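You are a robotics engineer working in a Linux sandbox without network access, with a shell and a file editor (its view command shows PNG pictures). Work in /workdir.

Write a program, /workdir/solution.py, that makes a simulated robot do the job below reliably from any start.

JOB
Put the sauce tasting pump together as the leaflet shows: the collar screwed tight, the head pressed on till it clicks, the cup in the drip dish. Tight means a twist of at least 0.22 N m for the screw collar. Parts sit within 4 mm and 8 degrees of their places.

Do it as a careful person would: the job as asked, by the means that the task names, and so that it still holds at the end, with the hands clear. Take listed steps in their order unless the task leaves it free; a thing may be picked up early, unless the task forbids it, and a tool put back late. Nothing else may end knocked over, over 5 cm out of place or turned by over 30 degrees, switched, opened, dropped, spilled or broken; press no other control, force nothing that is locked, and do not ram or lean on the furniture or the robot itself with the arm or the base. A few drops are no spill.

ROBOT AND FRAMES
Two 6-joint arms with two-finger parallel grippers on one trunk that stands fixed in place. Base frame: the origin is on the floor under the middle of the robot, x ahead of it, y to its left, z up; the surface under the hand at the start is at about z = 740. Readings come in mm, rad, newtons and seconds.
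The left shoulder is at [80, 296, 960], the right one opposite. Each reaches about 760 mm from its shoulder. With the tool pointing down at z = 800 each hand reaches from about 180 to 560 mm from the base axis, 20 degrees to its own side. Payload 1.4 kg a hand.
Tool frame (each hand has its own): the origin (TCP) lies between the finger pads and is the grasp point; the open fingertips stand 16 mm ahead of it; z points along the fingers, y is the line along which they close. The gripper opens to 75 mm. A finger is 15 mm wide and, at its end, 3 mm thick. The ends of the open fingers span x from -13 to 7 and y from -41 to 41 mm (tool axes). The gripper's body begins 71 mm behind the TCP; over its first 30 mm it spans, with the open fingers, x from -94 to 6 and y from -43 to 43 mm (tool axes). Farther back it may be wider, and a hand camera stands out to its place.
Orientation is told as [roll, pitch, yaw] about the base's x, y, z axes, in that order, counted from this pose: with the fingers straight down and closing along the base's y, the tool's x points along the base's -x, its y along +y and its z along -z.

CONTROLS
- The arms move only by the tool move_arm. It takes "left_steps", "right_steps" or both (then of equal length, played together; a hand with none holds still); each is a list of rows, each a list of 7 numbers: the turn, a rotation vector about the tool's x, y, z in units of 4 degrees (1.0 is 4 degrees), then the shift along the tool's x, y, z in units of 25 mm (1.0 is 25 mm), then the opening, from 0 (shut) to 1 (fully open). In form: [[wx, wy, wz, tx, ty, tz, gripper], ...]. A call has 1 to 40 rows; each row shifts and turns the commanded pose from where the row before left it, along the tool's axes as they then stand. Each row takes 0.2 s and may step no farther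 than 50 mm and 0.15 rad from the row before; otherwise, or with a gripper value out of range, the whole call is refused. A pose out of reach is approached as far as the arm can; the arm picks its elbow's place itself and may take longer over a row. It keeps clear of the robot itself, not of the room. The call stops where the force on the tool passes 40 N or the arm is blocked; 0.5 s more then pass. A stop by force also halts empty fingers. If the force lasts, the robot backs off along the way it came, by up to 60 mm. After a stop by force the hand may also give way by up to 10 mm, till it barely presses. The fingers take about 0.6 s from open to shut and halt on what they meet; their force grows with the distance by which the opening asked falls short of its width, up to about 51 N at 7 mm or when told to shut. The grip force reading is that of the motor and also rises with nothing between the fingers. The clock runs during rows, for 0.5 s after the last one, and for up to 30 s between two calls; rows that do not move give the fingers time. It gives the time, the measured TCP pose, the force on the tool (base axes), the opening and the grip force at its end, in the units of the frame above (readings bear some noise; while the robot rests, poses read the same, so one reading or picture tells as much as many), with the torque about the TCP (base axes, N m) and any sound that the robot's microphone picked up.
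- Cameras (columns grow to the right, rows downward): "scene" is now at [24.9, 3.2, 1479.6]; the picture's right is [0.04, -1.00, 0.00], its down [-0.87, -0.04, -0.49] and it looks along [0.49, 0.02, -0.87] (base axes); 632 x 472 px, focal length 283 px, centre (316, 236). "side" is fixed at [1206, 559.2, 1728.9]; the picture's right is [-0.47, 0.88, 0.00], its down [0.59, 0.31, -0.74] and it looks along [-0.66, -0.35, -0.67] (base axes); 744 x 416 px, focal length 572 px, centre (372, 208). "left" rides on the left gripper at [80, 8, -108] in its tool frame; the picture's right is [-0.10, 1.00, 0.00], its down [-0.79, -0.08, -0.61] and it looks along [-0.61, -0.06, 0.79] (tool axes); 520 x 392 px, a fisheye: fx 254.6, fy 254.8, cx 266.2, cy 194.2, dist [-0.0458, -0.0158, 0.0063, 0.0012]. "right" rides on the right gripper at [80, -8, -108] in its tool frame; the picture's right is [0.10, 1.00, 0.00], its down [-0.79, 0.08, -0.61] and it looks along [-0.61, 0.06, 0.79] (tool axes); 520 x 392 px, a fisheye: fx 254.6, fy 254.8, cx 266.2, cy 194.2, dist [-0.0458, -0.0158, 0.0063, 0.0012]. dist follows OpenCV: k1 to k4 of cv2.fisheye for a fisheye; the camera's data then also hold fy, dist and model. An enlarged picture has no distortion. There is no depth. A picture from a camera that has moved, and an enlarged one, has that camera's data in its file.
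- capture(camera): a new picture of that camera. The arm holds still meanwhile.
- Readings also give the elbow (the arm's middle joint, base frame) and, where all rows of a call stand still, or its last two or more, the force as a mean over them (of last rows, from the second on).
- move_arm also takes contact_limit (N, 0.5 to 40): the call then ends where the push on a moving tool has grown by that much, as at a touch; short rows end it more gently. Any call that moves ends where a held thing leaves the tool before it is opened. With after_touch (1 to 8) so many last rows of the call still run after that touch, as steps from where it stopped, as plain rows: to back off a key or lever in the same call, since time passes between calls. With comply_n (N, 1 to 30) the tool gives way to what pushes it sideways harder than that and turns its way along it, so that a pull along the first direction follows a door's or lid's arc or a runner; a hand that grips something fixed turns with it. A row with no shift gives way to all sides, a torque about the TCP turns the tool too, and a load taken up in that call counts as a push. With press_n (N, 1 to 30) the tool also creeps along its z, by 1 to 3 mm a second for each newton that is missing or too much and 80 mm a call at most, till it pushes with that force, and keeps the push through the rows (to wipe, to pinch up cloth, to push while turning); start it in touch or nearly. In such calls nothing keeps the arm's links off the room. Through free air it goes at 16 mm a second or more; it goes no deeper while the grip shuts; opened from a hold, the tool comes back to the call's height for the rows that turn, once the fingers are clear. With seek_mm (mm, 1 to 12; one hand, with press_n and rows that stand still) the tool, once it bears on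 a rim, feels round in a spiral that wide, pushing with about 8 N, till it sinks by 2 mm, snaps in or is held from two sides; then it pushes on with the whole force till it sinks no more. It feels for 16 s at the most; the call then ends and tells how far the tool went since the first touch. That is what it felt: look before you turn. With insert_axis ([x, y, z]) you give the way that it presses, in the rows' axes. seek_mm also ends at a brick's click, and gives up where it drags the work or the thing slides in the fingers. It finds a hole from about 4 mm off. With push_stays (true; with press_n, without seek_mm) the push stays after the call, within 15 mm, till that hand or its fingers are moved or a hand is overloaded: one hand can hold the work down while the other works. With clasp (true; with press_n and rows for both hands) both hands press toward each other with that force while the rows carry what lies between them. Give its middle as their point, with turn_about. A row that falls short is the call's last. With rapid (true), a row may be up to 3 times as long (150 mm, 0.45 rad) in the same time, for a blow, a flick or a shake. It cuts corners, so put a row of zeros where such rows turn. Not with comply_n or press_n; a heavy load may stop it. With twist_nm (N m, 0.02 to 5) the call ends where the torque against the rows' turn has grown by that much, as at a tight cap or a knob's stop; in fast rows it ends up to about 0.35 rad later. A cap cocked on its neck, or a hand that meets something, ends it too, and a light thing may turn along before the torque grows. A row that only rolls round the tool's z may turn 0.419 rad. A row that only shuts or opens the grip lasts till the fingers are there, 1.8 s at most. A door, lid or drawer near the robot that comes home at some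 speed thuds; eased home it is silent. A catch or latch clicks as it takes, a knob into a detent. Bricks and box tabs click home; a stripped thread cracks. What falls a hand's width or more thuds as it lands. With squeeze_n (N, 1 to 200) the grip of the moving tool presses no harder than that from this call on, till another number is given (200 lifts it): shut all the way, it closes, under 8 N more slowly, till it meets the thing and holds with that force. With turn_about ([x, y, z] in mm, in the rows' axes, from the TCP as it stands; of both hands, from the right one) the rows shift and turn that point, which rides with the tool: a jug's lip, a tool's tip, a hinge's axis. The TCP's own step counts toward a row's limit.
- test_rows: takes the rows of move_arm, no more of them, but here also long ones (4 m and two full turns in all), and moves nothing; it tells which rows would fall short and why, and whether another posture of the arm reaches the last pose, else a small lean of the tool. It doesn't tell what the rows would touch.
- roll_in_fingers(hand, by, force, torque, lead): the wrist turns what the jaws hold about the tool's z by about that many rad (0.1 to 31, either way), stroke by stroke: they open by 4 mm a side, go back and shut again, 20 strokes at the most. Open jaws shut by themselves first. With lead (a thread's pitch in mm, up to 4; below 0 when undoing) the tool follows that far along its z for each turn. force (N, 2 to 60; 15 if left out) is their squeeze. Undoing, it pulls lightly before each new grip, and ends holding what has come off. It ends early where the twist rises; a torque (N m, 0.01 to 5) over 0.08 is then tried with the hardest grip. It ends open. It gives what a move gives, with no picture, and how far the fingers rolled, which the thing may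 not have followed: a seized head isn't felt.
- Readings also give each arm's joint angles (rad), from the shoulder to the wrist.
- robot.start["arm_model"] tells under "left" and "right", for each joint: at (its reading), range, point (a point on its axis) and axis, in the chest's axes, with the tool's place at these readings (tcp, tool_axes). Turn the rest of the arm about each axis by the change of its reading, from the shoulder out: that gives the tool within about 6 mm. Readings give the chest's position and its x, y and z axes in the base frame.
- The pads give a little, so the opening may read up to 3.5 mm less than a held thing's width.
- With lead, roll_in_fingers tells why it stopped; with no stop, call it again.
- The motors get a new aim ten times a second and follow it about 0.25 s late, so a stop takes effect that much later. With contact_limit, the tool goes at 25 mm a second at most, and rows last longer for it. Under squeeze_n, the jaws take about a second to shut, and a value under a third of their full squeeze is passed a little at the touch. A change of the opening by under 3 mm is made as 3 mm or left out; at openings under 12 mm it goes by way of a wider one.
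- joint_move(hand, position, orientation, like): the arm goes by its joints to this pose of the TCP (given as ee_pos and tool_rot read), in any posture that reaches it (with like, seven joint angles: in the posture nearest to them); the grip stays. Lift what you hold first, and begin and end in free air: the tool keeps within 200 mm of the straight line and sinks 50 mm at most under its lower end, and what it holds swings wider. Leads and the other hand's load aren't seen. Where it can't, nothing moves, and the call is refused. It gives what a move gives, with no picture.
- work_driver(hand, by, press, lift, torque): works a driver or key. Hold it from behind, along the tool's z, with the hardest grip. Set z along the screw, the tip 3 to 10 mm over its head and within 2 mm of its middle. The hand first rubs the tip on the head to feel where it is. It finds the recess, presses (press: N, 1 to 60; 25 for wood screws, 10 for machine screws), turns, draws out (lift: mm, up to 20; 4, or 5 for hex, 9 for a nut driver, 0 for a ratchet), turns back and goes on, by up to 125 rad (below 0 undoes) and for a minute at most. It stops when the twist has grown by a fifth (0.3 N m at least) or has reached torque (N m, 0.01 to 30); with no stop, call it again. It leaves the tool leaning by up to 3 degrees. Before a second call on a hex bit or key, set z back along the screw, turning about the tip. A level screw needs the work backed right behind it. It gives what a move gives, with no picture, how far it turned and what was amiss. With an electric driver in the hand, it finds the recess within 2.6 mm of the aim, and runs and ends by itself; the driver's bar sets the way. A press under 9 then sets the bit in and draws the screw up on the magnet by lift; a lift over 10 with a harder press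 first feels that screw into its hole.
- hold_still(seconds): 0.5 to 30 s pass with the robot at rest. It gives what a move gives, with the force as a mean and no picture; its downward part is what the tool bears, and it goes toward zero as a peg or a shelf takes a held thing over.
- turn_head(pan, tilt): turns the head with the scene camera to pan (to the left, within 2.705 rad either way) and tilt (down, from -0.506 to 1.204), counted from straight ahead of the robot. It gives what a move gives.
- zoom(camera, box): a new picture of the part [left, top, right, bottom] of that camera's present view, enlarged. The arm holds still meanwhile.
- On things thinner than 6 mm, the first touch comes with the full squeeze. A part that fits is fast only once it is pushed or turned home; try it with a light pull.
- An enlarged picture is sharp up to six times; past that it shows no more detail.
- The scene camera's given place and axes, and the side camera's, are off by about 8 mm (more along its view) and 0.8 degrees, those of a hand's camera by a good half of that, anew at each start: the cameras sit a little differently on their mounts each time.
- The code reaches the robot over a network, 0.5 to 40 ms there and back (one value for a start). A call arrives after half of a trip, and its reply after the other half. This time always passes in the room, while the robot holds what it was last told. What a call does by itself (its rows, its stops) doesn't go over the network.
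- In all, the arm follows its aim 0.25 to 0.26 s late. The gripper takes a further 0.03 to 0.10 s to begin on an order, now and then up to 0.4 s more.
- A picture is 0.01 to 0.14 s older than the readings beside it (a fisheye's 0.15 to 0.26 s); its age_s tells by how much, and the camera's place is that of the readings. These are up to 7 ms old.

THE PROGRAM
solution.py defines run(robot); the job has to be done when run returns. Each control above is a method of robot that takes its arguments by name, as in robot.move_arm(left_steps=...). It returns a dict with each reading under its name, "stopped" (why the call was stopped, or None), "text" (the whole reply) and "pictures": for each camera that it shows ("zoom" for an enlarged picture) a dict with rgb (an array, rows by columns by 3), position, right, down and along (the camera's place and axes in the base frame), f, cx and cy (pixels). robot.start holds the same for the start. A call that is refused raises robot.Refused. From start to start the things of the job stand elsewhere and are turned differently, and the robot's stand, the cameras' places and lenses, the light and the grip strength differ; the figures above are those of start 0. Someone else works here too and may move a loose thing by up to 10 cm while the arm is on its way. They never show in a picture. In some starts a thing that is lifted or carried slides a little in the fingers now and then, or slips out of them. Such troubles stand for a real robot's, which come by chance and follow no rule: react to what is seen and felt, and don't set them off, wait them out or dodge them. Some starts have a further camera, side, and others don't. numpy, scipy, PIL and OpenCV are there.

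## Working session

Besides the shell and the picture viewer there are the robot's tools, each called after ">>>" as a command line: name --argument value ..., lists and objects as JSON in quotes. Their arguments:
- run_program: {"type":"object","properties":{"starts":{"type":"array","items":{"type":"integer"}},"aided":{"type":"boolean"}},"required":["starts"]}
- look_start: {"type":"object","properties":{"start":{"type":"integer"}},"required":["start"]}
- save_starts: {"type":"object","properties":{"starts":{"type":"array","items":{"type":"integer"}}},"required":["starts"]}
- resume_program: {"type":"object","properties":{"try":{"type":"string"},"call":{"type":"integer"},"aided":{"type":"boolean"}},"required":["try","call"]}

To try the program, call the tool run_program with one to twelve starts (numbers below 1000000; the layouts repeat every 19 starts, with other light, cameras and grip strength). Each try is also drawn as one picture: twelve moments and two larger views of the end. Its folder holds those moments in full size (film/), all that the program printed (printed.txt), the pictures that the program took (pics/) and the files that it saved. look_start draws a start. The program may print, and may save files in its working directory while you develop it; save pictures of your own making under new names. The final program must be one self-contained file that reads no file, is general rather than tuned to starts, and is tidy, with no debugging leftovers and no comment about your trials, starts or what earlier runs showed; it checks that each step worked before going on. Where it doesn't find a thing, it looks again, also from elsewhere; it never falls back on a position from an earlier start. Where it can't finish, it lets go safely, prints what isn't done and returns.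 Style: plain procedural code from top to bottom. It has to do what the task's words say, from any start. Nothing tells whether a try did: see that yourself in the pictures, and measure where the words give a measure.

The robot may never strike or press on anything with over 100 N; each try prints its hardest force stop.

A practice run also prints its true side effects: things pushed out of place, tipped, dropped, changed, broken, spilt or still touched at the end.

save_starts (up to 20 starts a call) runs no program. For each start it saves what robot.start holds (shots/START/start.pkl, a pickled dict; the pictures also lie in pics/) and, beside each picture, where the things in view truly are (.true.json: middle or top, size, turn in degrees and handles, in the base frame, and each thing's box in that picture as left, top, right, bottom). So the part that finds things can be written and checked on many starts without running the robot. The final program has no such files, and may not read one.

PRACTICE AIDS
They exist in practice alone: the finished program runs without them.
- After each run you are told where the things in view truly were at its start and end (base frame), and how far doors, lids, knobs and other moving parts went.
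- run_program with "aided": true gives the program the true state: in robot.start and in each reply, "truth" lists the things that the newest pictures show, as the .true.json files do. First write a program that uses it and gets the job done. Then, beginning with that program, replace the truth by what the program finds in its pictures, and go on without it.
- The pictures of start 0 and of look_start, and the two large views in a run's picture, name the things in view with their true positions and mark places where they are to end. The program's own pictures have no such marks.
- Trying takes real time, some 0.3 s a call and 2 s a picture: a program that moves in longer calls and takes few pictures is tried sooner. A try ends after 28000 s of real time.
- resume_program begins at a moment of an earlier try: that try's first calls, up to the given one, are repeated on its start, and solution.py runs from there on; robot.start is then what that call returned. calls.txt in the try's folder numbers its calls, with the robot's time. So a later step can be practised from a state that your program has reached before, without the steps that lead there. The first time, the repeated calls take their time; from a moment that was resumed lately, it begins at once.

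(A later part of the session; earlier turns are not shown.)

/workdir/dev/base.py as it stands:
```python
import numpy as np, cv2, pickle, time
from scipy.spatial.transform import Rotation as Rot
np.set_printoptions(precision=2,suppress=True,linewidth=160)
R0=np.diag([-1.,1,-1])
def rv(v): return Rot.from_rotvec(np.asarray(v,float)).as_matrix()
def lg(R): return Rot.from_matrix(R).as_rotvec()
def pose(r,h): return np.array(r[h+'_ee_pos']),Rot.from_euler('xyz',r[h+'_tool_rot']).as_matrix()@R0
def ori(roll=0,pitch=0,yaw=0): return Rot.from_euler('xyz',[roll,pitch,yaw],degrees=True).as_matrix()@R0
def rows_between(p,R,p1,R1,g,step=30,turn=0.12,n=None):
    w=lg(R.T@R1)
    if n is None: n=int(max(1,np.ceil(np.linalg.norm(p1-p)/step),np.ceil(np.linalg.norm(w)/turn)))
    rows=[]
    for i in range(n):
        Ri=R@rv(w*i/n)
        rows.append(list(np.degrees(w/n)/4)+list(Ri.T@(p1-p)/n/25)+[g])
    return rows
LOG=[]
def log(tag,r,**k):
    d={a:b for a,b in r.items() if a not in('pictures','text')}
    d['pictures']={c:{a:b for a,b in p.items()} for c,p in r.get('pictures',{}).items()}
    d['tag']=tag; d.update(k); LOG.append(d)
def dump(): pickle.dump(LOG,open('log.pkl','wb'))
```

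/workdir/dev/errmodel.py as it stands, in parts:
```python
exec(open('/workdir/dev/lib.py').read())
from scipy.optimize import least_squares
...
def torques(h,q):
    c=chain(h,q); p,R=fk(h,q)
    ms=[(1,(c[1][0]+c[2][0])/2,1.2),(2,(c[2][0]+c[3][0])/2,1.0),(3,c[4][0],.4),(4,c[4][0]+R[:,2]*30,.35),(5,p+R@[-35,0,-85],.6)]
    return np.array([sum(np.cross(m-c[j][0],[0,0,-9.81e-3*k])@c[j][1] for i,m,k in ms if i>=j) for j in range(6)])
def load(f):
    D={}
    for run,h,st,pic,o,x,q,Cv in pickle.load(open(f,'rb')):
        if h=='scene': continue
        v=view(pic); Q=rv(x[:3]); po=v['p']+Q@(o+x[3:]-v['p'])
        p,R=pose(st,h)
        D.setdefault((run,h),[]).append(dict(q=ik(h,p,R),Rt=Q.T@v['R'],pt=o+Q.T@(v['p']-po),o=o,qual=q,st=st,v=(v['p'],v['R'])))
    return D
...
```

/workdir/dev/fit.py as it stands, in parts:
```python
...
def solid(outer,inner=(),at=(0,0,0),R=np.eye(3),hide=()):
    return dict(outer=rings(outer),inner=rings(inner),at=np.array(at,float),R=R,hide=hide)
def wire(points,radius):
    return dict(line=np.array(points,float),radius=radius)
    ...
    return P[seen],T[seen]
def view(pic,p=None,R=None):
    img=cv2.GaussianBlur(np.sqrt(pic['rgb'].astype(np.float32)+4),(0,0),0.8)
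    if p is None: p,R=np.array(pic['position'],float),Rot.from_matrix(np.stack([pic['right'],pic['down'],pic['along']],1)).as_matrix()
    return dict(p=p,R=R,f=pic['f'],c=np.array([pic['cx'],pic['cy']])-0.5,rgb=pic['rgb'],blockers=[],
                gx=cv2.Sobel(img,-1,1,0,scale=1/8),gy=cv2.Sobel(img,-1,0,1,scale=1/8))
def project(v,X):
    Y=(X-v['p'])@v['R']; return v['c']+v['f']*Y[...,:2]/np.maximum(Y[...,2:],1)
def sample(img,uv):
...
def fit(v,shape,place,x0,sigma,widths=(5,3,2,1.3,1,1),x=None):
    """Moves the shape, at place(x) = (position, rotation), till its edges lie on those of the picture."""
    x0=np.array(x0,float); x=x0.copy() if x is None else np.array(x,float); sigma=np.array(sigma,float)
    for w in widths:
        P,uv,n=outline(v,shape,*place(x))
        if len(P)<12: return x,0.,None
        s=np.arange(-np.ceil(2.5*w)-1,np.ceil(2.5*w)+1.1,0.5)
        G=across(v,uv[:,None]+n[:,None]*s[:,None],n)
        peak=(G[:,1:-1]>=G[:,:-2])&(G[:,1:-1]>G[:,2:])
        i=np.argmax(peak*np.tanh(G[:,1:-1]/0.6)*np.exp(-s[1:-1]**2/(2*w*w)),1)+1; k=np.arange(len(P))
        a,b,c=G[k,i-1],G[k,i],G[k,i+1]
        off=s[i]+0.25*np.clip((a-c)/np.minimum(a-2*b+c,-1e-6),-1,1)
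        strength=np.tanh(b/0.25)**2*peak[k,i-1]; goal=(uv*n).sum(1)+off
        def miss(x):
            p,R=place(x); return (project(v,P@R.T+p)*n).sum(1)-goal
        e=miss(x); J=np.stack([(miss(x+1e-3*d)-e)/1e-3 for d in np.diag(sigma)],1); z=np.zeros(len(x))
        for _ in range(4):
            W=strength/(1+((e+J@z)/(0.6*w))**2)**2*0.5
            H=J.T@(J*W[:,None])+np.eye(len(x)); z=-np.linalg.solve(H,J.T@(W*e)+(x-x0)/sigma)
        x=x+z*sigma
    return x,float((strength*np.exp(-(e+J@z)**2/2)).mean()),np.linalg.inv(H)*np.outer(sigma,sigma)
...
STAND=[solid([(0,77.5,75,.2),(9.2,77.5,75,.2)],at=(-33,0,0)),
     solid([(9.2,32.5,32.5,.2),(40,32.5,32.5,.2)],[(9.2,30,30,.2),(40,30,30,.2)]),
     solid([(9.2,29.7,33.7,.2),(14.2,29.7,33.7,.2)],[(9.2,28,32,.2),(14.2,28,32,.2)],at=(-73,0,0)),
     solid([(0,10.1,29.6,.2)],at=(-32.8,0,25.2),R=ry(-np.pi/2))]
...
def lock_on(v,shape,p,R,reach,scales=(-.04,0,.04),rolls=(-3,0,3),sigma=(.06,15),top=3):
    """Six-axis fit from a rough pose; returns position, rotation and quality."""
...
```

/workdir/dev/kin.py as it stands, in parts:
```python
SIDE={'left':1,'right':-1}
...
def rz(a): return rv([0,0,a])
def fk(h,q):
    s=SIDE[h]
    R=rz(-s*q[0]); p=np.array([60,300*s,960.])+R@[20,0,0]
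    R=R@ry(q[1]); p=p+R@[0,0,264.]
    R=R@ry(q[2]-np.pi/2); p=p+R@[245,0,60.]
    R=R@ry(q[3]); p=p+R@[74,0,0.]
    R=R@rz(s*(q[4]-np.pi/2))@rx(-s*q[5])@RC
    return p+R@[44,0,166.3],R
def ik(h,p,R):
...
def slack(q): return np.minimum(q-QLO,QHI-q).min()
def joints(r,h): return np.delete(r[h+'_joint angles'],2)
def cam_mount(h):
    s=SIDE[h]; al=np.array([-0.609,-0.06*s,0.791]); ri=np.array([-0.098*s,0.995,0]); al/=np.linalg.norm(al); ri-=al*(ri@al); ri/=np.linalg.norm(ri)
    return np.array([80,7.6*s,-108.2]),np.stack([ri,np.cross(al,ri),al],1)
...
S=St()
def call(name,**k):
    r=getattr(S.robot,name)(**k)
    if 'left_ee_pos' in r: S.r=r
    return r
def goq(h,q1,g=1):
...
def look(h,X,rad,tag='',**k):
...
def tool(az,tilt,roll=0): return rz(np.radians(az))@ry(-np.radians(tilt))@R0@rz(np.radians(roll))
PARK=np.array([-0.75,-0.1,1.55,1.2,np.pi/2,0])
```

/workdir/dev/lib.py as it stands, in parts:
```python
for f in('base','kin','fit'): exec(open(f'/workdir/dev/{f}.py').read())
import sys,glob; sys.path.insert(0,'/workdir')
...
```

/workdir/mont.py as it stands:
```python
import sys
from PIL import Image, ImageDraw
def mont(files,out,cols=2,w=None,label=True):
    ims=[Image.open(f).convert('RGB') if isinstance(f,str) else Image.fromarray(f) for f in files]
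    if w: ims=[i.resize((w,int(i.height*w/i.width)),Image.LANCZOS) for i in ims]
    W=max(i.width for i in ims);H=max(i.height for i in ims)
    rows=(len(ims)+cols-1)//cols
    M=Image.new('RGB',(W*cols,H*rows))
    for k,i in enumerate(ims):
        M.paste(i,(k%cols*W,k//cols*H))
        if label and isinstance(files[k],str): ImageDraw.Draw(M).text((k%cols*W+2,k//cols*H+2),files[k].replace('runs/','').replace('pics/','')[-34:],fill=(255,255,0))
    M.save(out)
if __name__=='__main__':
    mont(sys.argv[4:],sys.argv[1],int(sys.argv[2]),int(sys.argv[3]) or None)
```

View /workdir/m.png

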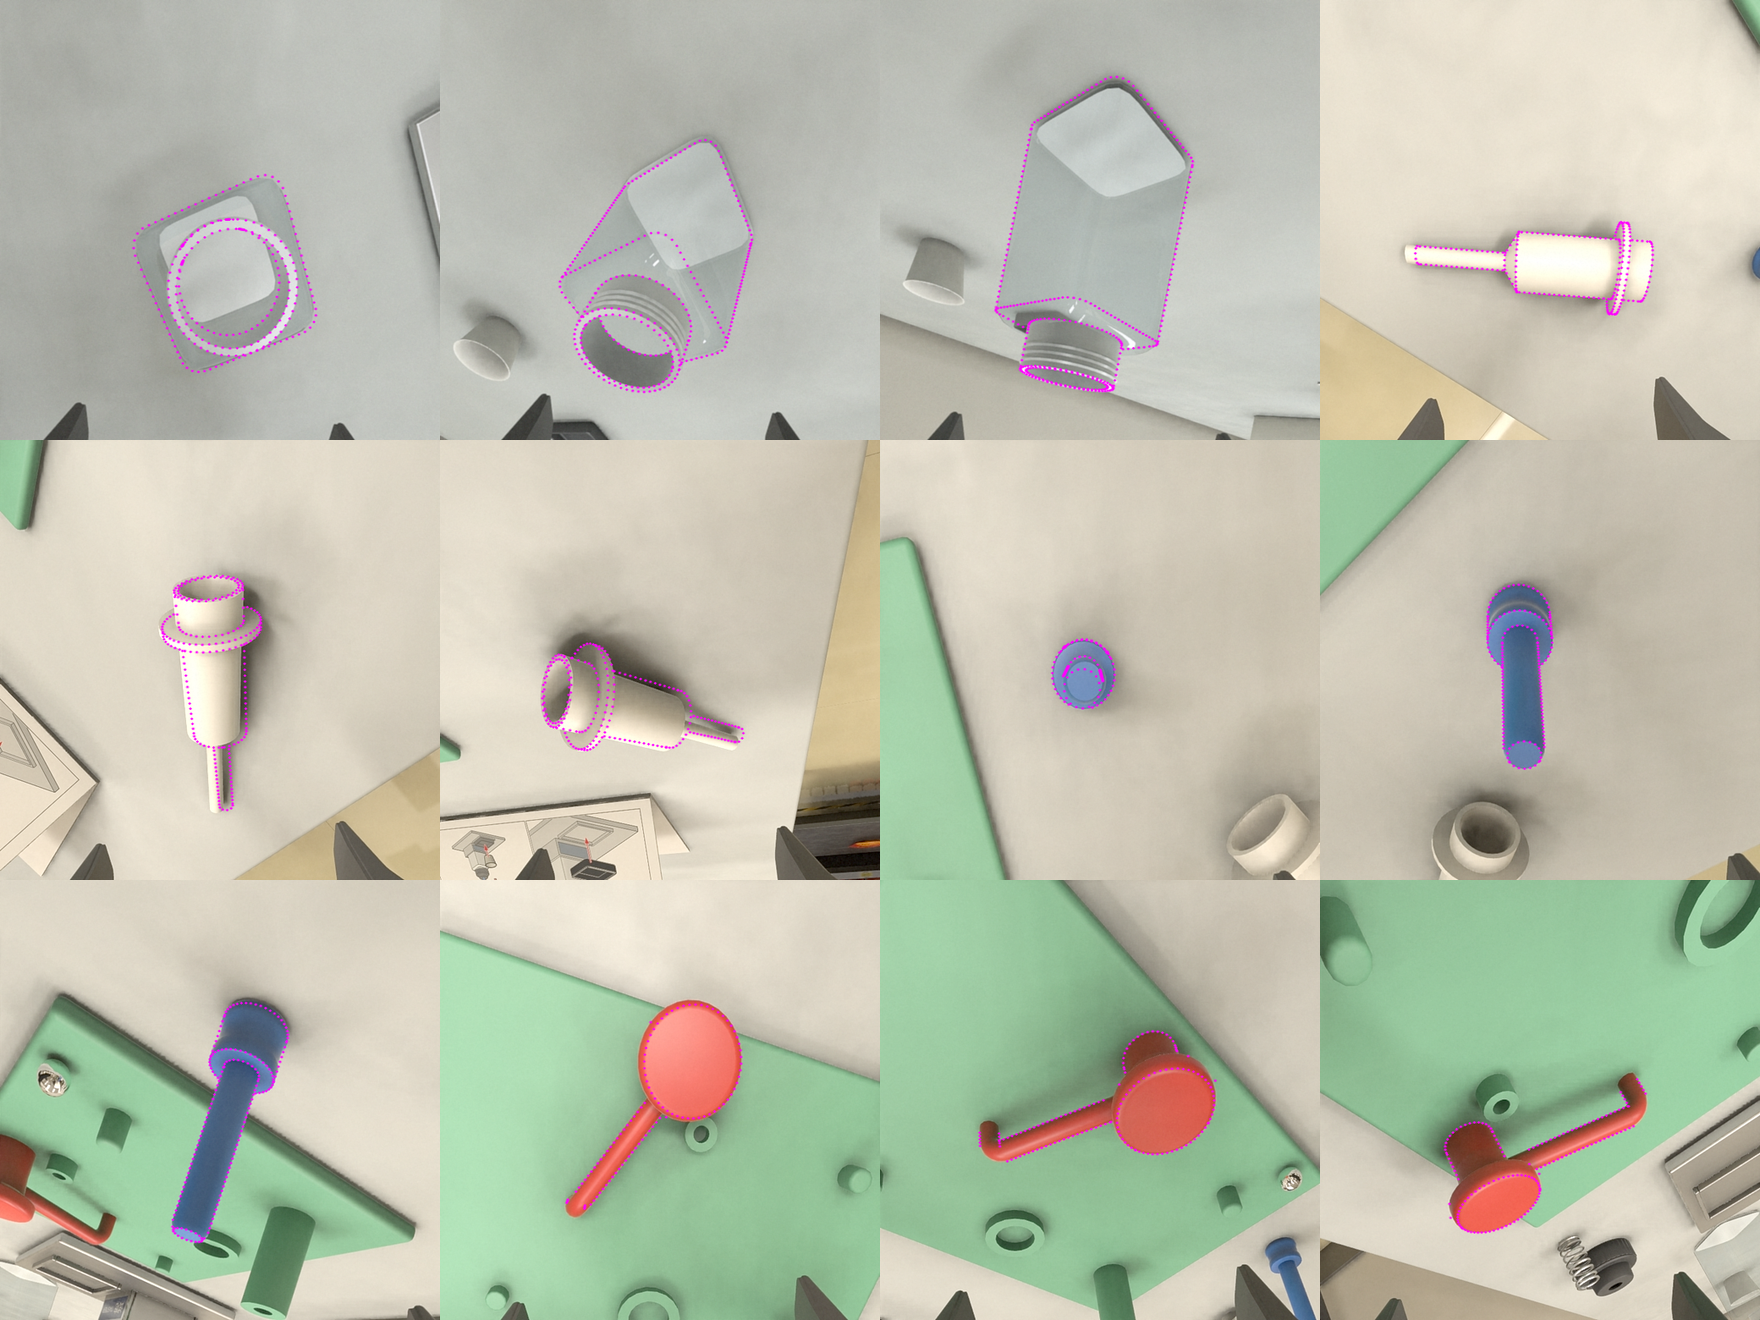

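```bash
cd /workdir; cat > t.py <<'E'
__name__='x'
exec(open('dev/errmodel.py').read())
C=pickle.load(open('cal2.pkl','rb')); OUT=[]
for run in('005_start0','005_start14'):
  for h in('right','left'):
    L=[c for c in C if c[0]==run and c[1]==h]; fs=[]
    for c in L:
        v=view(c[3]); o=c[4]; x=c[5]; p,R=v['p']+rv(x[:3])@(o+x[3:]-v['p']),rv(x[:3]); q=c[6]
        if q<0.76:
            for w in ([0,0,0],[.03,0,0],[-.03,0,0],[0,.03,0],[0,-.03,0]):
                b=lock_on(v,STAND,p,v['R']@rv(w)@v['R'].T@R,5,(-.02,0,.02),(0,),top=1)
                if b[2]>q: p,R,q=b
        Z=v['R'][:,2]
        def place(x):
            A=np.eye(3)-x[6]*np.outer(Z,Z); return v['p']+A@(p+x[3:6]-v['p']),A@rv(x[:3])@R
        x,q2,Cv=fit(v,STAND,place,np.zeros(7),[.05]*3+[10]*3+[.03],widths=(1.5,1.3,1,1,1,1))
        fs.append((x[6]*100,q,q2,np.sqrt(Cv[6,6])*100))
        Q=R; x=np.r_[lg(Q),Q.T@(p-v['p'])+v['p']-o]
        OUT.append(c[:5]+(x,q,None))
    fs=np.array(fs);g=fs[:,2]>.75;print(run,h,g.sum(),'f%',np.median(fs[g,0]),fs[g,0].std(),fs[g,3].mean(),fs[:,1])
pickle.dump(OUT,open('cal3.pkl','wb'))
E
time python3 t.py
```

```text
005_start0 right 21 f% -0.6248349281800197 0.5547963193835145 0.6384566869284977 [0.76 0.76 0.78 0.8  0.78 0.75 0.76 0.82 0.78 0.76 0.83 0.83 0.83 0.86 0.86 0.82 0.84 0.81 0.84 0.86 0.78 0.67 0.75 0.8  0.76 0.72]
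005_start0 left 16 f% -0.08597662115605889 0.5967967544706139 0.7266463854243106 [0.83 0.85 0.83 0.83 0.84 0.83 0.85 0.79 0.74 0.83 0.82 0.79 0.74 0.69 0.72 0.74 0.74 0.79 0.82 0.72 0.74 0.77 0.7  0.71 0.8  0.78]
005_start14 right 13 f% -0.26432412840491076 0.6430475958764527 0.7898680837493317 [0.67 0.7  0.73 0.71 0.75 0.79 0.7  0.72 0.78 0.81 0.86 0.85 0.74 0.77 0.8  0.82 0.82 0.76 0.85 0.82 0.67 0.69 0.74 0.74 0.68 0.65]
005_start14 left 11 f% -0.042671508896849224 0.4754754720584675 0.6490730398537372 [0.69 0.76 0.73 0.69 0.62 0.68 0.73 0.67 0.73 0.69 0.7  0.71 0.73 0.75 0.82 0.83 0.84 0.87 0.83 0.8  0.8  0.82 0.75 0.76 0.79 0.68]
real	0m42.549s
user	0m41.938s
sys	0m0.284s
```

```bash
cd /workdir; cat > dev/e4.py <<'E'
def run(robot):
    S.robot=robot; S.r=robot.start
    for h in SIDE: goq(h,PARK)
    T={t['name']:t for t in call('capture',camera='scene')['truth']+robot.start['truth']}
    rng=np.random.default_rng(2)
    lf=T['pump leaflet']['centre']
    for h,names in (('right',['pump stand','screw collar','tasting cup']),('left',['pump stand','pump head','pump piston'])):
      look(h,pose(S.r,h)[0],55,'fingers')
      for name in names:
        cp,cR=cam_mount(h); X=np.array(T[name]['centre']); rad=max(T[name]['size'])*.62+14
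        if name=='pump stand': rad=115
        for el in ((85,75,65,60,80,70,65,75) if name=='pump stand' else (80,50,35,60,70,40,45,55)):
          for k in range(4000):
            R=tool(rng.uniform(-100,100),rng.uniform(-20,70),rng.uniform(-110,110))
            d=rng.uniform(170,230+k/30)+(60 if rad>100 else 0); v=np.array([0,-0.42 if rad>50 else -.2,1]); v/=np.linalg.norm(v)
            w=R@cR@v
            if abs(np.degrees(np.arcsin(-w[2]))-el)>5+k/200: continue
            p=X-w*d-R@cp; q=ik(h,p,R)
            pts=p+np.array([[0,0,16],[-94,43,-71],[-94,-43,-71],[100,0,-110],[-44,0,-200],[-94,0,-240]])@R.T
            if slack(q)>0.1 and pts[:,2].min()>(865 if h=='right' else 840) and (pts[:,0].max()<lf[0]-110 or pts[:,1].max()<lf[1]-260) and pts[:,0].min()>220 and np.abs(pts[:,1]).max()<600: break
          else: print('none',name,el); continue
          q0=joints(S.r,h); goq(h,(q0+q)/2+[0,-.3,.25,-.1,0,0]); goq(h,q); call('hold_still',seconds=0.5)
          look(h,X,rad,name,truth=T[name])
      look(h,pose(S.r,h)[0],55,'fingers')
      goq(h,PARK)
    dump()
E
cat dev/base.py dev/kin.py dev/e4.py > solution.py
```

```text
(no output)
```

>>> run_program --starts '[4,11]' --aided true

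```text
start 4: the program ran to its end; ended at 228 s after 201 calls; force stops 0; side effects: none; picture: runs/007_start4/film.png
truly, at the start (base frame, mm): square pump jar middle [392.0, -282.0, 792.0], turned -96.0 degrees; pump barrel middle [456.0, 363.0, 753.0], turned -52.0 degrees; valve ball middle [312.0, 212.0, 754.0], turned -180.0 degrees; pump spring middle [299.0, -50.0, 758.0], turned -125.0 degrees; pump piston middle [351.0, 282.0, 773.0], turned -75.0 degrees; drip dish middle [533.0, -527.0, 748.0], turned -105.0 degrees; tasting cup middle [392.0, -476.0, 758.0], turned 7.0 degrees; screw collar middle [304.0, -111.0, 754.0], turned -90.0 degrees; pump head middle [343.0, 96.0, 764.0], turned 63.0 degrees; drying board middle [385.0, 123.0, 767.0], turned -91.0 degrees; pump stand middle [458.0, -100.0, 760.0], turned -90.0 degrees; pump leaflet middle [662.0, 113.0, 873.0], turned -91.0 degrees
truly, at the end (base frame, mm): square pump jar middle [392.0, -282.0, 792.0], turned -96.0 degrees; pump barrel middle [456.0, 363.0, 753.0], turned -52.0 degrees; valve ball middle [312.0, 212.0, 754.0], turned -180.0 degrees; pump spring middle [299.0, -50.0, 758.0], turned -125.0 degrees; pump piston middle [351.0, 282.0, 773.0], turned -75.0 degrees; drip dish middle [533.0, -527.0, 748.0], turned -105.0 degrees; tasting cup middle [392.0, -476.0, 758.0], turned 7.0 degrees; screw collar middle [304.0, -111.0, 754.0], turned -90.0 degrees; pump head middle [343.0, 96.0, 764.0], turned 63.0 degrees

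start 11: the program ran to its end; ended at 239 s after 201 calls; force stops 0; side effects: none; picture: runs/007_start11/film.png
truly, at the start (base frame, mm): square pump jar middle [579.0, -314.0, 792.0], turned 1.0 degrees; pump barrel middle [398.0, 317.0, 761.0], turned 52.0 degrees; valve ball middle [574.0, -24.0, 746.0], turned -3.0 degrees; pump spring middle [285.0, 79.0, 758.0], turned -24.0 degrees; pump piston middle [441.0, 171.0, 781.0], turned 131.0 degrees; drip dish middle [339.0, -183.0, 748.0], turned -151.0 degrees; tasting cup middle [336.0, -89.0, 758.0], turned -100.0 degrees; screw collar middle [597.0, -147.0, 754.0], turned -13.0 degrees; pump head middle [380.0, 456.0, 756.0], turned 106.0 degrees; drying board middle [415.0, 224.0, 767.0], turned -91.0 degrees; pump stand middle [458.0, 0.0, 760.0], turned -90.0 degrees; pump leaflet middle [664.0, 240.0, 873.0], turned -90.0 degrees
truly, at the end (base frame, mm): square pump jar middle [579.0, -314.0, 792.0], turned 1.0 degrees; pump barrel middle [398.0, 317.0, 761.0], turned 52.0 degrees; valve ball middle [574.0, -24.0, 746.0], turned -3.0 degrees; pump spring middle [285.0, 79.0, 758.0], turned -24.0 degrees; pump piston middle [441.0, 171.0, 781.0], turned 131.0 degrees; drip dish middle [339.0, -183.0, 748.0], turned -151.0 degrees; tasting cup middle [336.0, -89.0, 758.0], turned -100.0 degrees; screw collar middle [597.0, -147.0, 754.0], turned -13.0 degrees; pump head middle [380.0, 456.0, 756.0], turned 106.0 degrees
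```

```bash
cd /workdir; python3 - <<'E'
s=open('dev/fit.py').read()
a=s.index('def view(');b=s.index('def project(')
s=s[:a]+'''def view(pic,p=None,R=None):
    img=np.sqrt(pic['rgb'].astype(np.float32)+4)
    (gx,gy),(sx,sy)=([cv2.Sobel(cv2.GaussianBlur(img,(0,0),s),-1,k,1-k,scale=1/8) for k in(1,0)] for s in(0.8,2.8))
    sharp=1.5*np.clip(1-np.sqrt((sx*sx+sy*sy).sum(2)/((gx*gx+gy*gy).sum(2)+1e-6)),0,1)[...,None]
    if p is None: p,R=np.array(pic['position'],float),Rot.from_matrix(np.stack([pic['right'],pic['down'],pic['along']],1)).as_matrix()
    return dict(p=p,R=R,f=pic['f'],c=np.array([pic['cx'],pic['cy']])-0.5,rgb=pic['rgb'],blockers=[],gx=gx*sharp,gy=gy*sharp)
'''+s[b:]
s=s.replace('/0.25)','/0.17)').replace('G[:,1:-1]/0.6','G[:,1:-1]/0.4')
open('dev/fit.py','w').write(s)
s=open('dev/lib.py').read().replace('/0.25)','/0.17)').replace('G[:,1:-1]/0.6','G[:,1:-1]/0.4').replace("'kin','fit'","'kin','fit','shapes'");open('dev/lib.py','w').write(s)
E
cat > dev/shapes.py <<'E'
JAR=[solid([(0,28,28,7.5),(81.6,28,28,7.5),(85.5,20.9),(105,20.9)],[(85.5,18.3),(105,18.3)])]
DISH=[solid([(0,28.7,24.8,5),(16,29.9,25.9,5)],[(2.5,26.5,22.6,2),(16,27.7,23.8,2)])]
CUP=[solid([(0,15),(36,22)],[(1,14.2),(36,21.2)],hide=(-2,))]
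COLLAR=[solid([(0,25.6),(15.9,25.6),(15.91,16),(29,16)],[(26,6.2),(29,6.2)],hide=(-1,))]
PISTON=[solid([(0,10),(14.5,10),(14.51,5.5),(65,5.5),(67,4.5)],hide=(4,))]
HEAD=[solid([(0,10.2),(24.5,10.2),(24.51,18),(27,19.2),(29.5,19.2),(32,17.3)],hide=(2,4,5)),wire([(12,0,18.4),(40,0,17.5),(67,0,16.6)],4),wire([(71.7,0,12),(71.7,0,2)],4)]
BARREL=[solid([(0,4),(45,4),(51,13.5),(97,13.5),(97.01,20.5),(100,20.5),(100.01,13.5),(112,13.5)],[(54,11),(112,11.5)])]
E
cat > t.py <<'E'
exec(open('dev/lib.py').read())
def true_cam(h,q,x):
    cp,cR=cam_mount(h); p,R=fk(h,q+x[:6]); return p+R@(cp+x[9:12]),R@rv(x[6:9])@cR
SH={'pump stand':STAND,'screw collar':COLLAR,'tasting cup':CUP,'pump head':HEAD,'pump piston':PISTON}
OUT={}
for run in('007_start4','007_start11'):
  for l in pickle.load(open(f'runs/{run}/log.pkl','rb')):
    if l['tag'] not in SH: continue
    h=l['hand'];t=l['truth'];q=ik(h,*pose(l['state'],h));v=view(l['pictures']['zoom'],*true_cam(h,q,np.zeros(12)))
    o=np.array([*t['centre'][:2],t['foot_top_z'][0]]);R=np.eye(3)
    if l['tag']=='pump stand': o[0]+=32.5
    if l['tag']=='pump head': R=rz(np.radians(t['yaw']-90)); o=o-R@[28.3,0,0]
    p,Q,ql=lock_on(v,SH[l['tag']],o,R,45 if l['tag']=='pump stand' else 110,scales=(-.07,-.035,0,.035,.07),rolls=(-3,0,3) if l['tag'] in('pump stand','pump head') else (0,),top=4)
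    OUT.setdefault((run,h),[]).append(dict(tag=l['tag'],q=q,o=o,R=R,p=(p-v['p'])@v['R'],Q=v['R'].T@Q,ql=ql,pic=l['pictures']['zoom']))
pickle.dump(OUT,open('cal4.pkl','wb'))
E
time python3 t.py
cat > dev/err2.py <<'E'
__name__='x'
exec(open('dev/errmodel.py').read())
D=pickle.load(open('cal4.pkl','rb'))
for (run,h),L in D.items():
    cp,cR=cam_mount(h)
    for l in L: l['tau']=torques(h,l['q'])
    names=sorted({l['tag'] for l in L})
    for use in ('o','oc','ocg'):
        sg=np.r_[[.05]*6,[.006]*3,[3]*3,[.01 if 'c' in use else 1e-9]*6,[.01 if 'g' in use else 1e-9]*3,[3 if 'g' in use else 1e-9]*3,[.4,.4,.3]*3]
        def res(z):
            x=z*sg; out=[]
            for l in L:
                p,R=fk(h,l['q']+x[:6]+x[12:18]*l['tau']); p=rv(x[18:21])@(p-[60,300*SIDE[h],900])+[60,300*SIDE[h],900]+x[21:24];R=rv(x[18:21])@R
                pc=p+R@(cp+x[9:12]); Rc=R@rv(x[6:9])@cR; k=names.index(l['tag'])
                w=np.degrees(lg(Rc@l['Q']@l['R'].T))
                if l['tag']!='pump stand': w=np.degrees(np.cross([0,0,1],Rc@l['Q'][:,2]))/4
                out.append(np.r_[w/.3,((l['o']+x[24+3*k:27+3*k]-pc)@Rc-l['p'])/[.6,.6,1.2]])
            return np.r_[np.ravel(out),z]
        r=least_squares(res,np.zeros(33),loss='cauchy',f_scale=2.5); e=r.fun[:-33].reshape(-1,6)*([.3]*3+[.6,.6,1.2]); x=r.x*sg
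        print(run,h,use,'mad',1.48*np.median(np.abs(e),0),'off',np.degrees(x[:6]),'cam',np.degrees(x[6:9]),x[9:12],'\n     c',np.degrees(x[12:18]),'g',np.degrees(x[18:21]),x[21:24])
        if use=='oc' and h=='left':
            for l,ee in zip(L,e): print('       ',l['tag'][-6:],round(l['ql'],2),ee)
E
python3 dev/err2.py
```

```text
007_start4 right o mad [0.23 0.07 0.   0.69 0.49 2.56] off [ 0.92 -0.69  0.68 -0.72  1.92 -1.37] cam [ 0.21  0.57 -0.08] [-4.47  2.57 13.44] 
     c [-0.  0. -0. -0. -0.  0.] g [-0.  0. -0.] [0. 0. 0.]
007_start4 right oc mad [0.19 0.1  0.   0.57 0.53 2.5 ] off [ 0.89 -1.15  0.63  0.04  1.89 -1.38] cam [ 0.18  0.58 -0.07] [-4.44  2.38 17.26] 
     c [ 0.    0.04 -0.14  1.06  0.38  0.  ] g [-0.  0.  0.] [-0.  0. -0.]
007_start4 right ocg mad [0.19 0.12 0.   0.32 0.51 2.6 ] off [ 0.46  1.27 -0.71  0.62  1.86 -1.75] cam [ 0.17  0.49 -0.08] [-4.34  2.38 16.24] 
     c [ 0.   -0.02 -0.09  0.9   0.63  0.01] g [ 0.5  -1.33  0.02] [-1.92  2.9  -3.03]
007_start4 left o mad [0.22 0.18 0.   0.78 0.73 1.48] off [-0.06  0.56 -1.11  1.9   1.39 -1.8 ] cam [-0.42  0.01  0.07] [-6.04 -2.07  4.91] 
     c [ 0.  0. -0. -0. -0. -0.] g [-0.  0. -0.] [ 0.  0. -0.]
007_start4 left oc mad [0.19 0.22 0.   0.54 0.59 1.46] off [ 0.03  0.93 -2.18  2.15  1.53 -1.7 ] cam [-0.45 -0.06  0.07] [-5.63 -2.06  6.57] 
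     c [ 0.   -0.03  0.11  0.85  0.01  0.  ] g [-0. -0.  0.] [ 0. -0.  0.]
         stand 0.86 [-0.95 -0.58  0.18  0.21  0.36  0.03]
         stand 0.75 [-0.13 -0.1  -0.15  0.42 -0.31 -1.58]
         stand 0.8 [-0.34 -0.04 -0.03  0.72 -0.62 -1.45]
         stand 0.71 [-1.53  0.05  0.09 -0.53  0.7  -1.45]
         stand 0.79 [-0.25 -0.38  0.04  0.35 -0.1  -0.48]
         stand 0.82 [-0.08 -0.45  0.14 -0.34  0.59 -1.22]
         stand 0.88 [-0.27 -0.48  0.18 -0.34 -1.03 -1.24]
         stand 0.85 [-0.12 -0.49  0.15  0.34  0.79 -0.64]
        p head 0.73 [ 0.47  0.25 -0.   -0.12 -4.79 10.9 ]
        p head 0.79 [ 0.19  0.13 -0.    0.39  0.12  1.87]
        p head 0.75 [ 0.09 -0.    0.   -0.97  0.66  1.1 ]
        p head 0.76 [ 0.3   0.16 -0.    0.06 -0.64  0.48]
        p head 0.73 [ 0.86  0.34 -0.    0.54 -0.24  0.88]
        p head 0.77 [ 0.11  0.06 -0.   -0.    0.56  1.37]
        p head 0.73 [ 0.13  0.19 -0.    2.48  0.02  1.58]
        p head 0.68 [ 0.02  0.32 -0.    0.6  -0.29  2.55]
        piston 0.69 [-0.   -0.04  0.    0.15 -0.44  4.16]
        piston 0.85 [-0.09 -0.09  0.    0.09 -0.35 -0.29]
        piston 0.82 [-0.1  -0.18  0.   -0.85  0.23 -0.53]
        piston 0.81 [ 0.18 -0.09  0.   -0.52 -0.43 -0.42]
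        piston 0.82 [ 0.21  0.   -0.   -1.8   0.26  0.09]
        piston 0.79 [-0.11 -0.14  0.    0.25  1.18 -0.26]
        piston 0.81 [-0.13 -0.11  0.   -1.06 -0.14 -0.25]
        piston 0.88 [-0.05 -0.19  0.    0.04 -0.03 -0.43]
007_start4 left ocg mad [0.19 0.2  0.   0.4  0.53 1.1 ] off [ 0.11 -0.32 -1.32  2.11  1.61 -1.66] cam [-0.48 -0.04  0.07] [-6.27 -2.17  4.61] 
     c [0.   0.08 0.14 0.83 0.58 0.04] g [-0.58 -0.34 -0.  ] [ 4.24 -2.52 -2.78]
007_start11 right o mad [0.12 0.15 0.   0.54 0.7  3.28] off [-0.61 -0.3   0.4   0.16 -1.12 -1.36] cam [-0.18  0.09 -0.04] [ 2.15  0.66 -4.72] 
     c [-0.  0. -0. -0.  0. -0.] g [ 0. -0. -0.] [-0.  0.  0.]
007_start11 right oc mad [0.16 0.13 0.   0.55 0.69 2.87] off [-0.62 -1.41  0.34  0.05 -1.07 -1.34] cam [-0.19  0.1  -0.03] [ 2.21  0.4  -4.79] 
     c [-0.    0.09  0.05  0.45 -0.    0.03] g [-0. -0.  0.] [ 0. -0.  0.]
007_start11 right ocg mad [0.12 0.12 0.   0.34 0.69 2.84] off [-0.5  -2.37  2.39  0.42 -1.6  -1.19] cam [-0.13  0.05 -0.03] [ 2.75  0.33 -4.45] 
     c [ 0.    0.13 -0.28  0.87  0.78  0.02] g [-0.44 -0.48 -0.02] [ 4.31  0.29 -5.78]
007_start11 left o mad [0.22 0.22 0.   0.43 0.7  1.44] off [-0.4  -0.55  0.93  0.22  0.23  0.11] cam [0.19 0.48 0.1 ] [-6.78 -5.82  8.74] 
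     c [ 0.  0.  0. -0. -0.  0.] g [-0.  0. -0.] [ 0. -0. -0.]
007_start11 left oc mad [0.21 0.22 0.   0.32 0.74 1.51] off [-0.27 -0.25  0.04  1.09  0.47  0.24] cam [0.16 0.27 0.1 ] [-5.76 -5.9  10.93] 
     c [ 0.    0.02 -0.1   0.7  -0.1  -0.01] g [ 0. -0. -0.] [0. 0. 0.]
         stand 0.84 [-1.11 -0.21  0.05 -0.2   1.35 -0.52]
         stand 0.74 [ 0.08  0.13 -0.12  0.12  0.41 -1.39]
         stand 0.81 [-0.31 -0.15  0.11 -0.76  0.19  0.46]
         stand 0.73 [-1.25 -0.54  0.14  0.18 -0.73 -0.47]
         stand 0.76 [ 0.2  -0.04 -0.03 -0.28  0.61 -0.7 ]
         stand 0.82 [-1.03 -0.55  0.24 -0.2  -0.18 -1.4 ]
         stand 0.69 [-0.39 -0.19 -0.03 -0.13 -0.7  -2.24]
         stand 0.81 [ 0.01  0.06 -0.02  0.03 -0.29 -0.95]
        p head 0.76 [-0.28  0.48  0.    0.23 -1.09  2.27]
        p head 0.69 [ 0.1   0.19 -0.    0.56 -0.11  2.32]
        p head 0.67 [-0.15  0.18  0.   -0.2   0.55  2.17]
        p head 0.69 [ 0.12  0.29 -0.   -1.19  1.97 -2.01]
        p head 0.77 [-0.18  0.41  0.   -0.05 -1.45  2.03]
        p head 0.69 [-0.18  0.16  0.    1.21 -0.88  2.03]
        p head 0.66 [ 0.22  0.29 -0.    0.2   1.23  3.53]
        p head 0.66 [ 0.11  0.36 -0.    0.09 -0.45  3.25]
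        piston 0.61 [-0.03 -0.02  0.    1.19  2.12  0.77]
        piston 0.81 [-0.12 -0.03  0.    0.49  0.22 -1.1 ]
        piston 0.79 [-0.13 -0.04  0.    0.04  0.28 -0.9 ]
        piston 0.8 [-0.07 -0.05  0.   -0.46 -0.31  0.24]
        piston 0.73 [ 0.   -0.09  0.   -0.86 -1.08 -0.8 ]
        piston 0.83 [-0.02 -0.12  0.    0.    0.06 -0.62]
        piston 0.85 [-0.09 -0.09  0.   -0.25  0.12 -0.16]
        piston 0.85 [-0.16 -0.12  0.    0.26  0.15  0.24]
007_start11 left ocg mad [0.25 0.13 0.   0.44 0.78 1.61] off [ 0.4  -1.31  1.12  0.72  0.39  0.85] cam [0.05 0.26 0.08] [-6.31 -5.57  9.25] 
     c [ 0.    0.1  -0.03  0.57  0.73  0.03] g [-0.21 -0.53 -0.02] [ 7.33  3.01 -2.31]
real	2m50.743s
user	2m55.990s
sys	0m13.981s
```

```bash
cd /workdir; ls; ls dev runs; wc -l dev/*.py; cat dev/base.py dev/kin.py
```

```text
cal.pkl
cal2.pkl
cal3.pkl
cal4.pkl
dev
m.png
m2.png
m3.png
mont.py
parts4.pkl
pics
runs
shots
solution.py
start0
t.py
truth19.json
dev:
base.py
e1.py
e2.py
e3.py
e4.py
err2.py
errmodel.py
fit.py
kin.py
lib.py
shapes.py
shp1.py
shp2.py
standfit.py

runs:
001_start0
003_start0
004_start0
005_start0
005_start14
006_start18
006_start4
007_start11
007_start4
   22 dev/base.py
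   30 dev/e1.py
   26 dev/e2.py
   41 dev/e3.py
   26 dev/e4.py
   22 dev/err2.py
   39 dev/errmodel.py
  129 dev/fit.py
   73 dev/kin.py
   36 dev/lib.py
    7 dev/shapes.py
   29 dev/shp1.py
   46 dev/shp2.py
   33 dev/standfit.py
  559 total
import numpy as np, cv2, pickle, time
from scipy.spatial.transform import Rotation as Rot
np.set_printoptions(precision=2,suppress=True,linewidth=160)
R0=np.diag([-1.,1,-1])
def rv(v): return Rot.from_rotvec(np.asarray(v,float)).as_matrix()
def lg(R): return Rot.from_matrix(R).as_rotvec()
def pose(r,h): return np.array(r[h+'_ee_pos']),Rot.from_euler('xyz',r[h+'_tool_rot']).as_matrix()@R0
def ori(roll=0,pitch=0,yaw=0): return Rot.from_euler('xyz',[roll,pitch,yaw],degrees=True).as_matrix()@R0
def rows_between(p,R,p1,R1,g,step=30,turn=0.12,n=None):
    w=lg(R.T@R1)
    if n is None: n=int(max(1,np.ceil(np.linalg.norm(p1-p)/step),np.ceil(np.linalg.norm(w)/turn)))
    rows=[]
    for i in range(n):
        Ri=R@rv(w*i/n)
        rows.append(list(np.degrees(w/n)/4)+list(Ri.T@(p1-p)/n/25)+[g])
    return rows
LOG=[]
def log(tag,r,**k):
    d={a:b for a,b in r.items() if a not in('pictures','text')}
    d['pictures']={c:{a:b for a,b in p.items()} for c,p in r.get('pictures',{}).items()}
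    d['tag']=tag; d.update(k); LOG.append(d)
def dump(): pickle.dump(LOG,open('log.pkl','wb'))
SIDE={'left':1,'right':-1}
QLO=np.array([-2.58,-1.535,0.33,-1.536,0.035,-2.059]);QHI=np.array([3.0,2.059,3.054,1.536,3.107,2.059])
RC=np.array([[0,0,1.],[0,1,0],[-1,0,0]])
def rx(a): return rv([a,0,0])
def ry(a): return rv([0,a,0])
def rz(a): return rv([0,0,a])
def fk(h,q):
    s=SIDE[h]
    R=rz(-s*q[0]); p=np.array([60,300*s,960.])+R@[20,0,0]
    R=R@ry(q[1]); p=p+R@[0,0,264.]
    R=R@ry(q[2]-np.pi/2); p=p+R@[245,0,60.]
    R=R@ry(q[3]); p=p+R@[74,0,0.]
    R=R@rz(s*(q[4]-np.pi/2))@rx(-s*q[5])@RC
    return p+R@[44,0,166.3],R
def ik(h,p,R):
    s=SIDE[h]
    w=p-R@[44,0,166.3]-[60,300*s,960]
    az=np.arctan2(w[1],w[0]); M=rz(-az)@R@RC.T
    psi=np.arcsin(np.clip(M[1,0],-1,1)); phi=np.arctan2(-M[2,0],M[0,0]); rho=np.arctan2(-M[1,2],M[1,1])
    a=np.hypot(w[0],w[1])-20-74*np.cos(phi); b=w[2]+74*np.sin(phi)
    L2=np.hypot(245,60); c=(a*a+b*b-264**2-L2**2)/(2*264*L2)
    bend=np.arccos(np.clip(c,-1,1))
    q2=np.pi/2-np.arctan2(b,a)-np.arctan2(L2*np.sin(bend),264+L2*np.cos(bend))
    q3=bend+np.arctan2(60,245)
    return np.array([-s*az,q2,q3,phi-q2-q3+np.pi/2,np.pi/2+s*psi,-s*rho])
def slack(q): return np.minimum(q-QLO,QHI-q).min()
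def joints(r,h): return np.delete(r[h+'_joint angles'],2)
def cam_mount(h):
    s=SIDE[h]; al=np.array([-0.609,-0.06*s,0.791]); ri=np.array([-0.098*s,0.995,0]); al/=np.linalg.norm(al); ri-=al*(ri@al); ri/=np.linalg.norm(ri)
    return np.array([80,7.6*s,-108.2]),np.stack([ri,np.cross(al,ri),al],1)
def fish(X,c):
    X=np.atleast_2d(X); r=np.hypot(X[:,0],X[:,1])+1e-9; t=np.arctan2(r,X[:,2]); k=c['dist']
    d=t*(1+k[0]*t**2+k[1]*t**4+k[2]*t**6+k[3]*t**8)/r
    return np.stack([c['cx']+c['f']*d*X[:,0],c['cy']+c['fy']*d*X[:,1]],1)
def path_rows(p,R,poses,g):
    rows=[]
    for p1,R1 in poses:
        rows.append(list(np.degrees(lg(R.T@R1))/4)+list(R.T@(p1-p)/25)+[g]); p,R=p1,R1
    return rows
class St: pass
S=St()
def call(name,**k):
    r=getattr(S.robot,name)(**k)
    if 'left_ee_pos' in r: S.r=r
    return r
def goq(h,q1,g=1):
    q0=joints(S.r,h); n=2
    while True:
        P=[fk(h,q0+(q1-q0)*i/n) for i in range(n+1)]
        rows=np.array(path_rows(*P[0],P[1:],g))
        if np.linalg.norm(rows[:,:3],axis=1).max()<1.9 and np.linalg.norm(rows[:,3:6],axis=1).max()<1.7: break
        n+=1
    for i in range(0,n,40): r=call('move_arm',**{h+'_steps':rows[i:i+40].tolist()})
    if 'out of reach' in r['text'] or r['stopped']: print('!!',r['stopped'],[l for l in r['text'].split('\n') if 'reach' in l])
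    return r
def go(h,p1,R1,g=1,step=30,**k):
    p,R=pose(S.r,h)
    r=call('move_arm',**{h+'_steps':rows_between(p,R,np.array(p1,float),R1,g,step=step)},**k)
    if 'out of reach' in r['text'] or r['stopped']: print('!!',r['stopped'],[l for l in r['text'].split('\n') if 'reach' in l])
    return r
def look(h,X,rad,tag='',**k):
    c=S.robot.start['pictures'][h]
    if h=='scene':
        Y=np.array([c['right'],c['down'],c['along']])@(X-c['position']); u=np.array([c['cx'],c['cy']])+c['f']*Y[:2]/Y[2]; w=c['f']*rad/Y[2]
        box=[u[0]-w*4/3,u[1]-w,u[0]+w*4/3,u[1]+w]
    else:
        p,R=pose(S.r,h); cp,cR=cam_mount(h); Y=(R@cR).T@(X-p-R@cp); u=fish(Y,c)[0]; w=c['f']*rad/np.linalg.norm(Y)
        box=[max(0,u[0]-w),max(0,u[1]-w),min(520,u[0]+w),min(392,u[1]+w)]
    r=call('zoom',camera=h,box=[int(round(b)) for b in box])
    log(tag,r,hand=h,state={a:b for a,b in S.r.items() if a not in('pictures','text')},**k)
    return r['pictures']['zoom']
def tool(az,tilt,roll=0): return rz(np.radians(az))@ry(-np.radians(tilt))@R0@rz(np.radians(roll))
PARK=np.array([-0.75,-0.1,1.55,1.2,np.pi/2,0])
```

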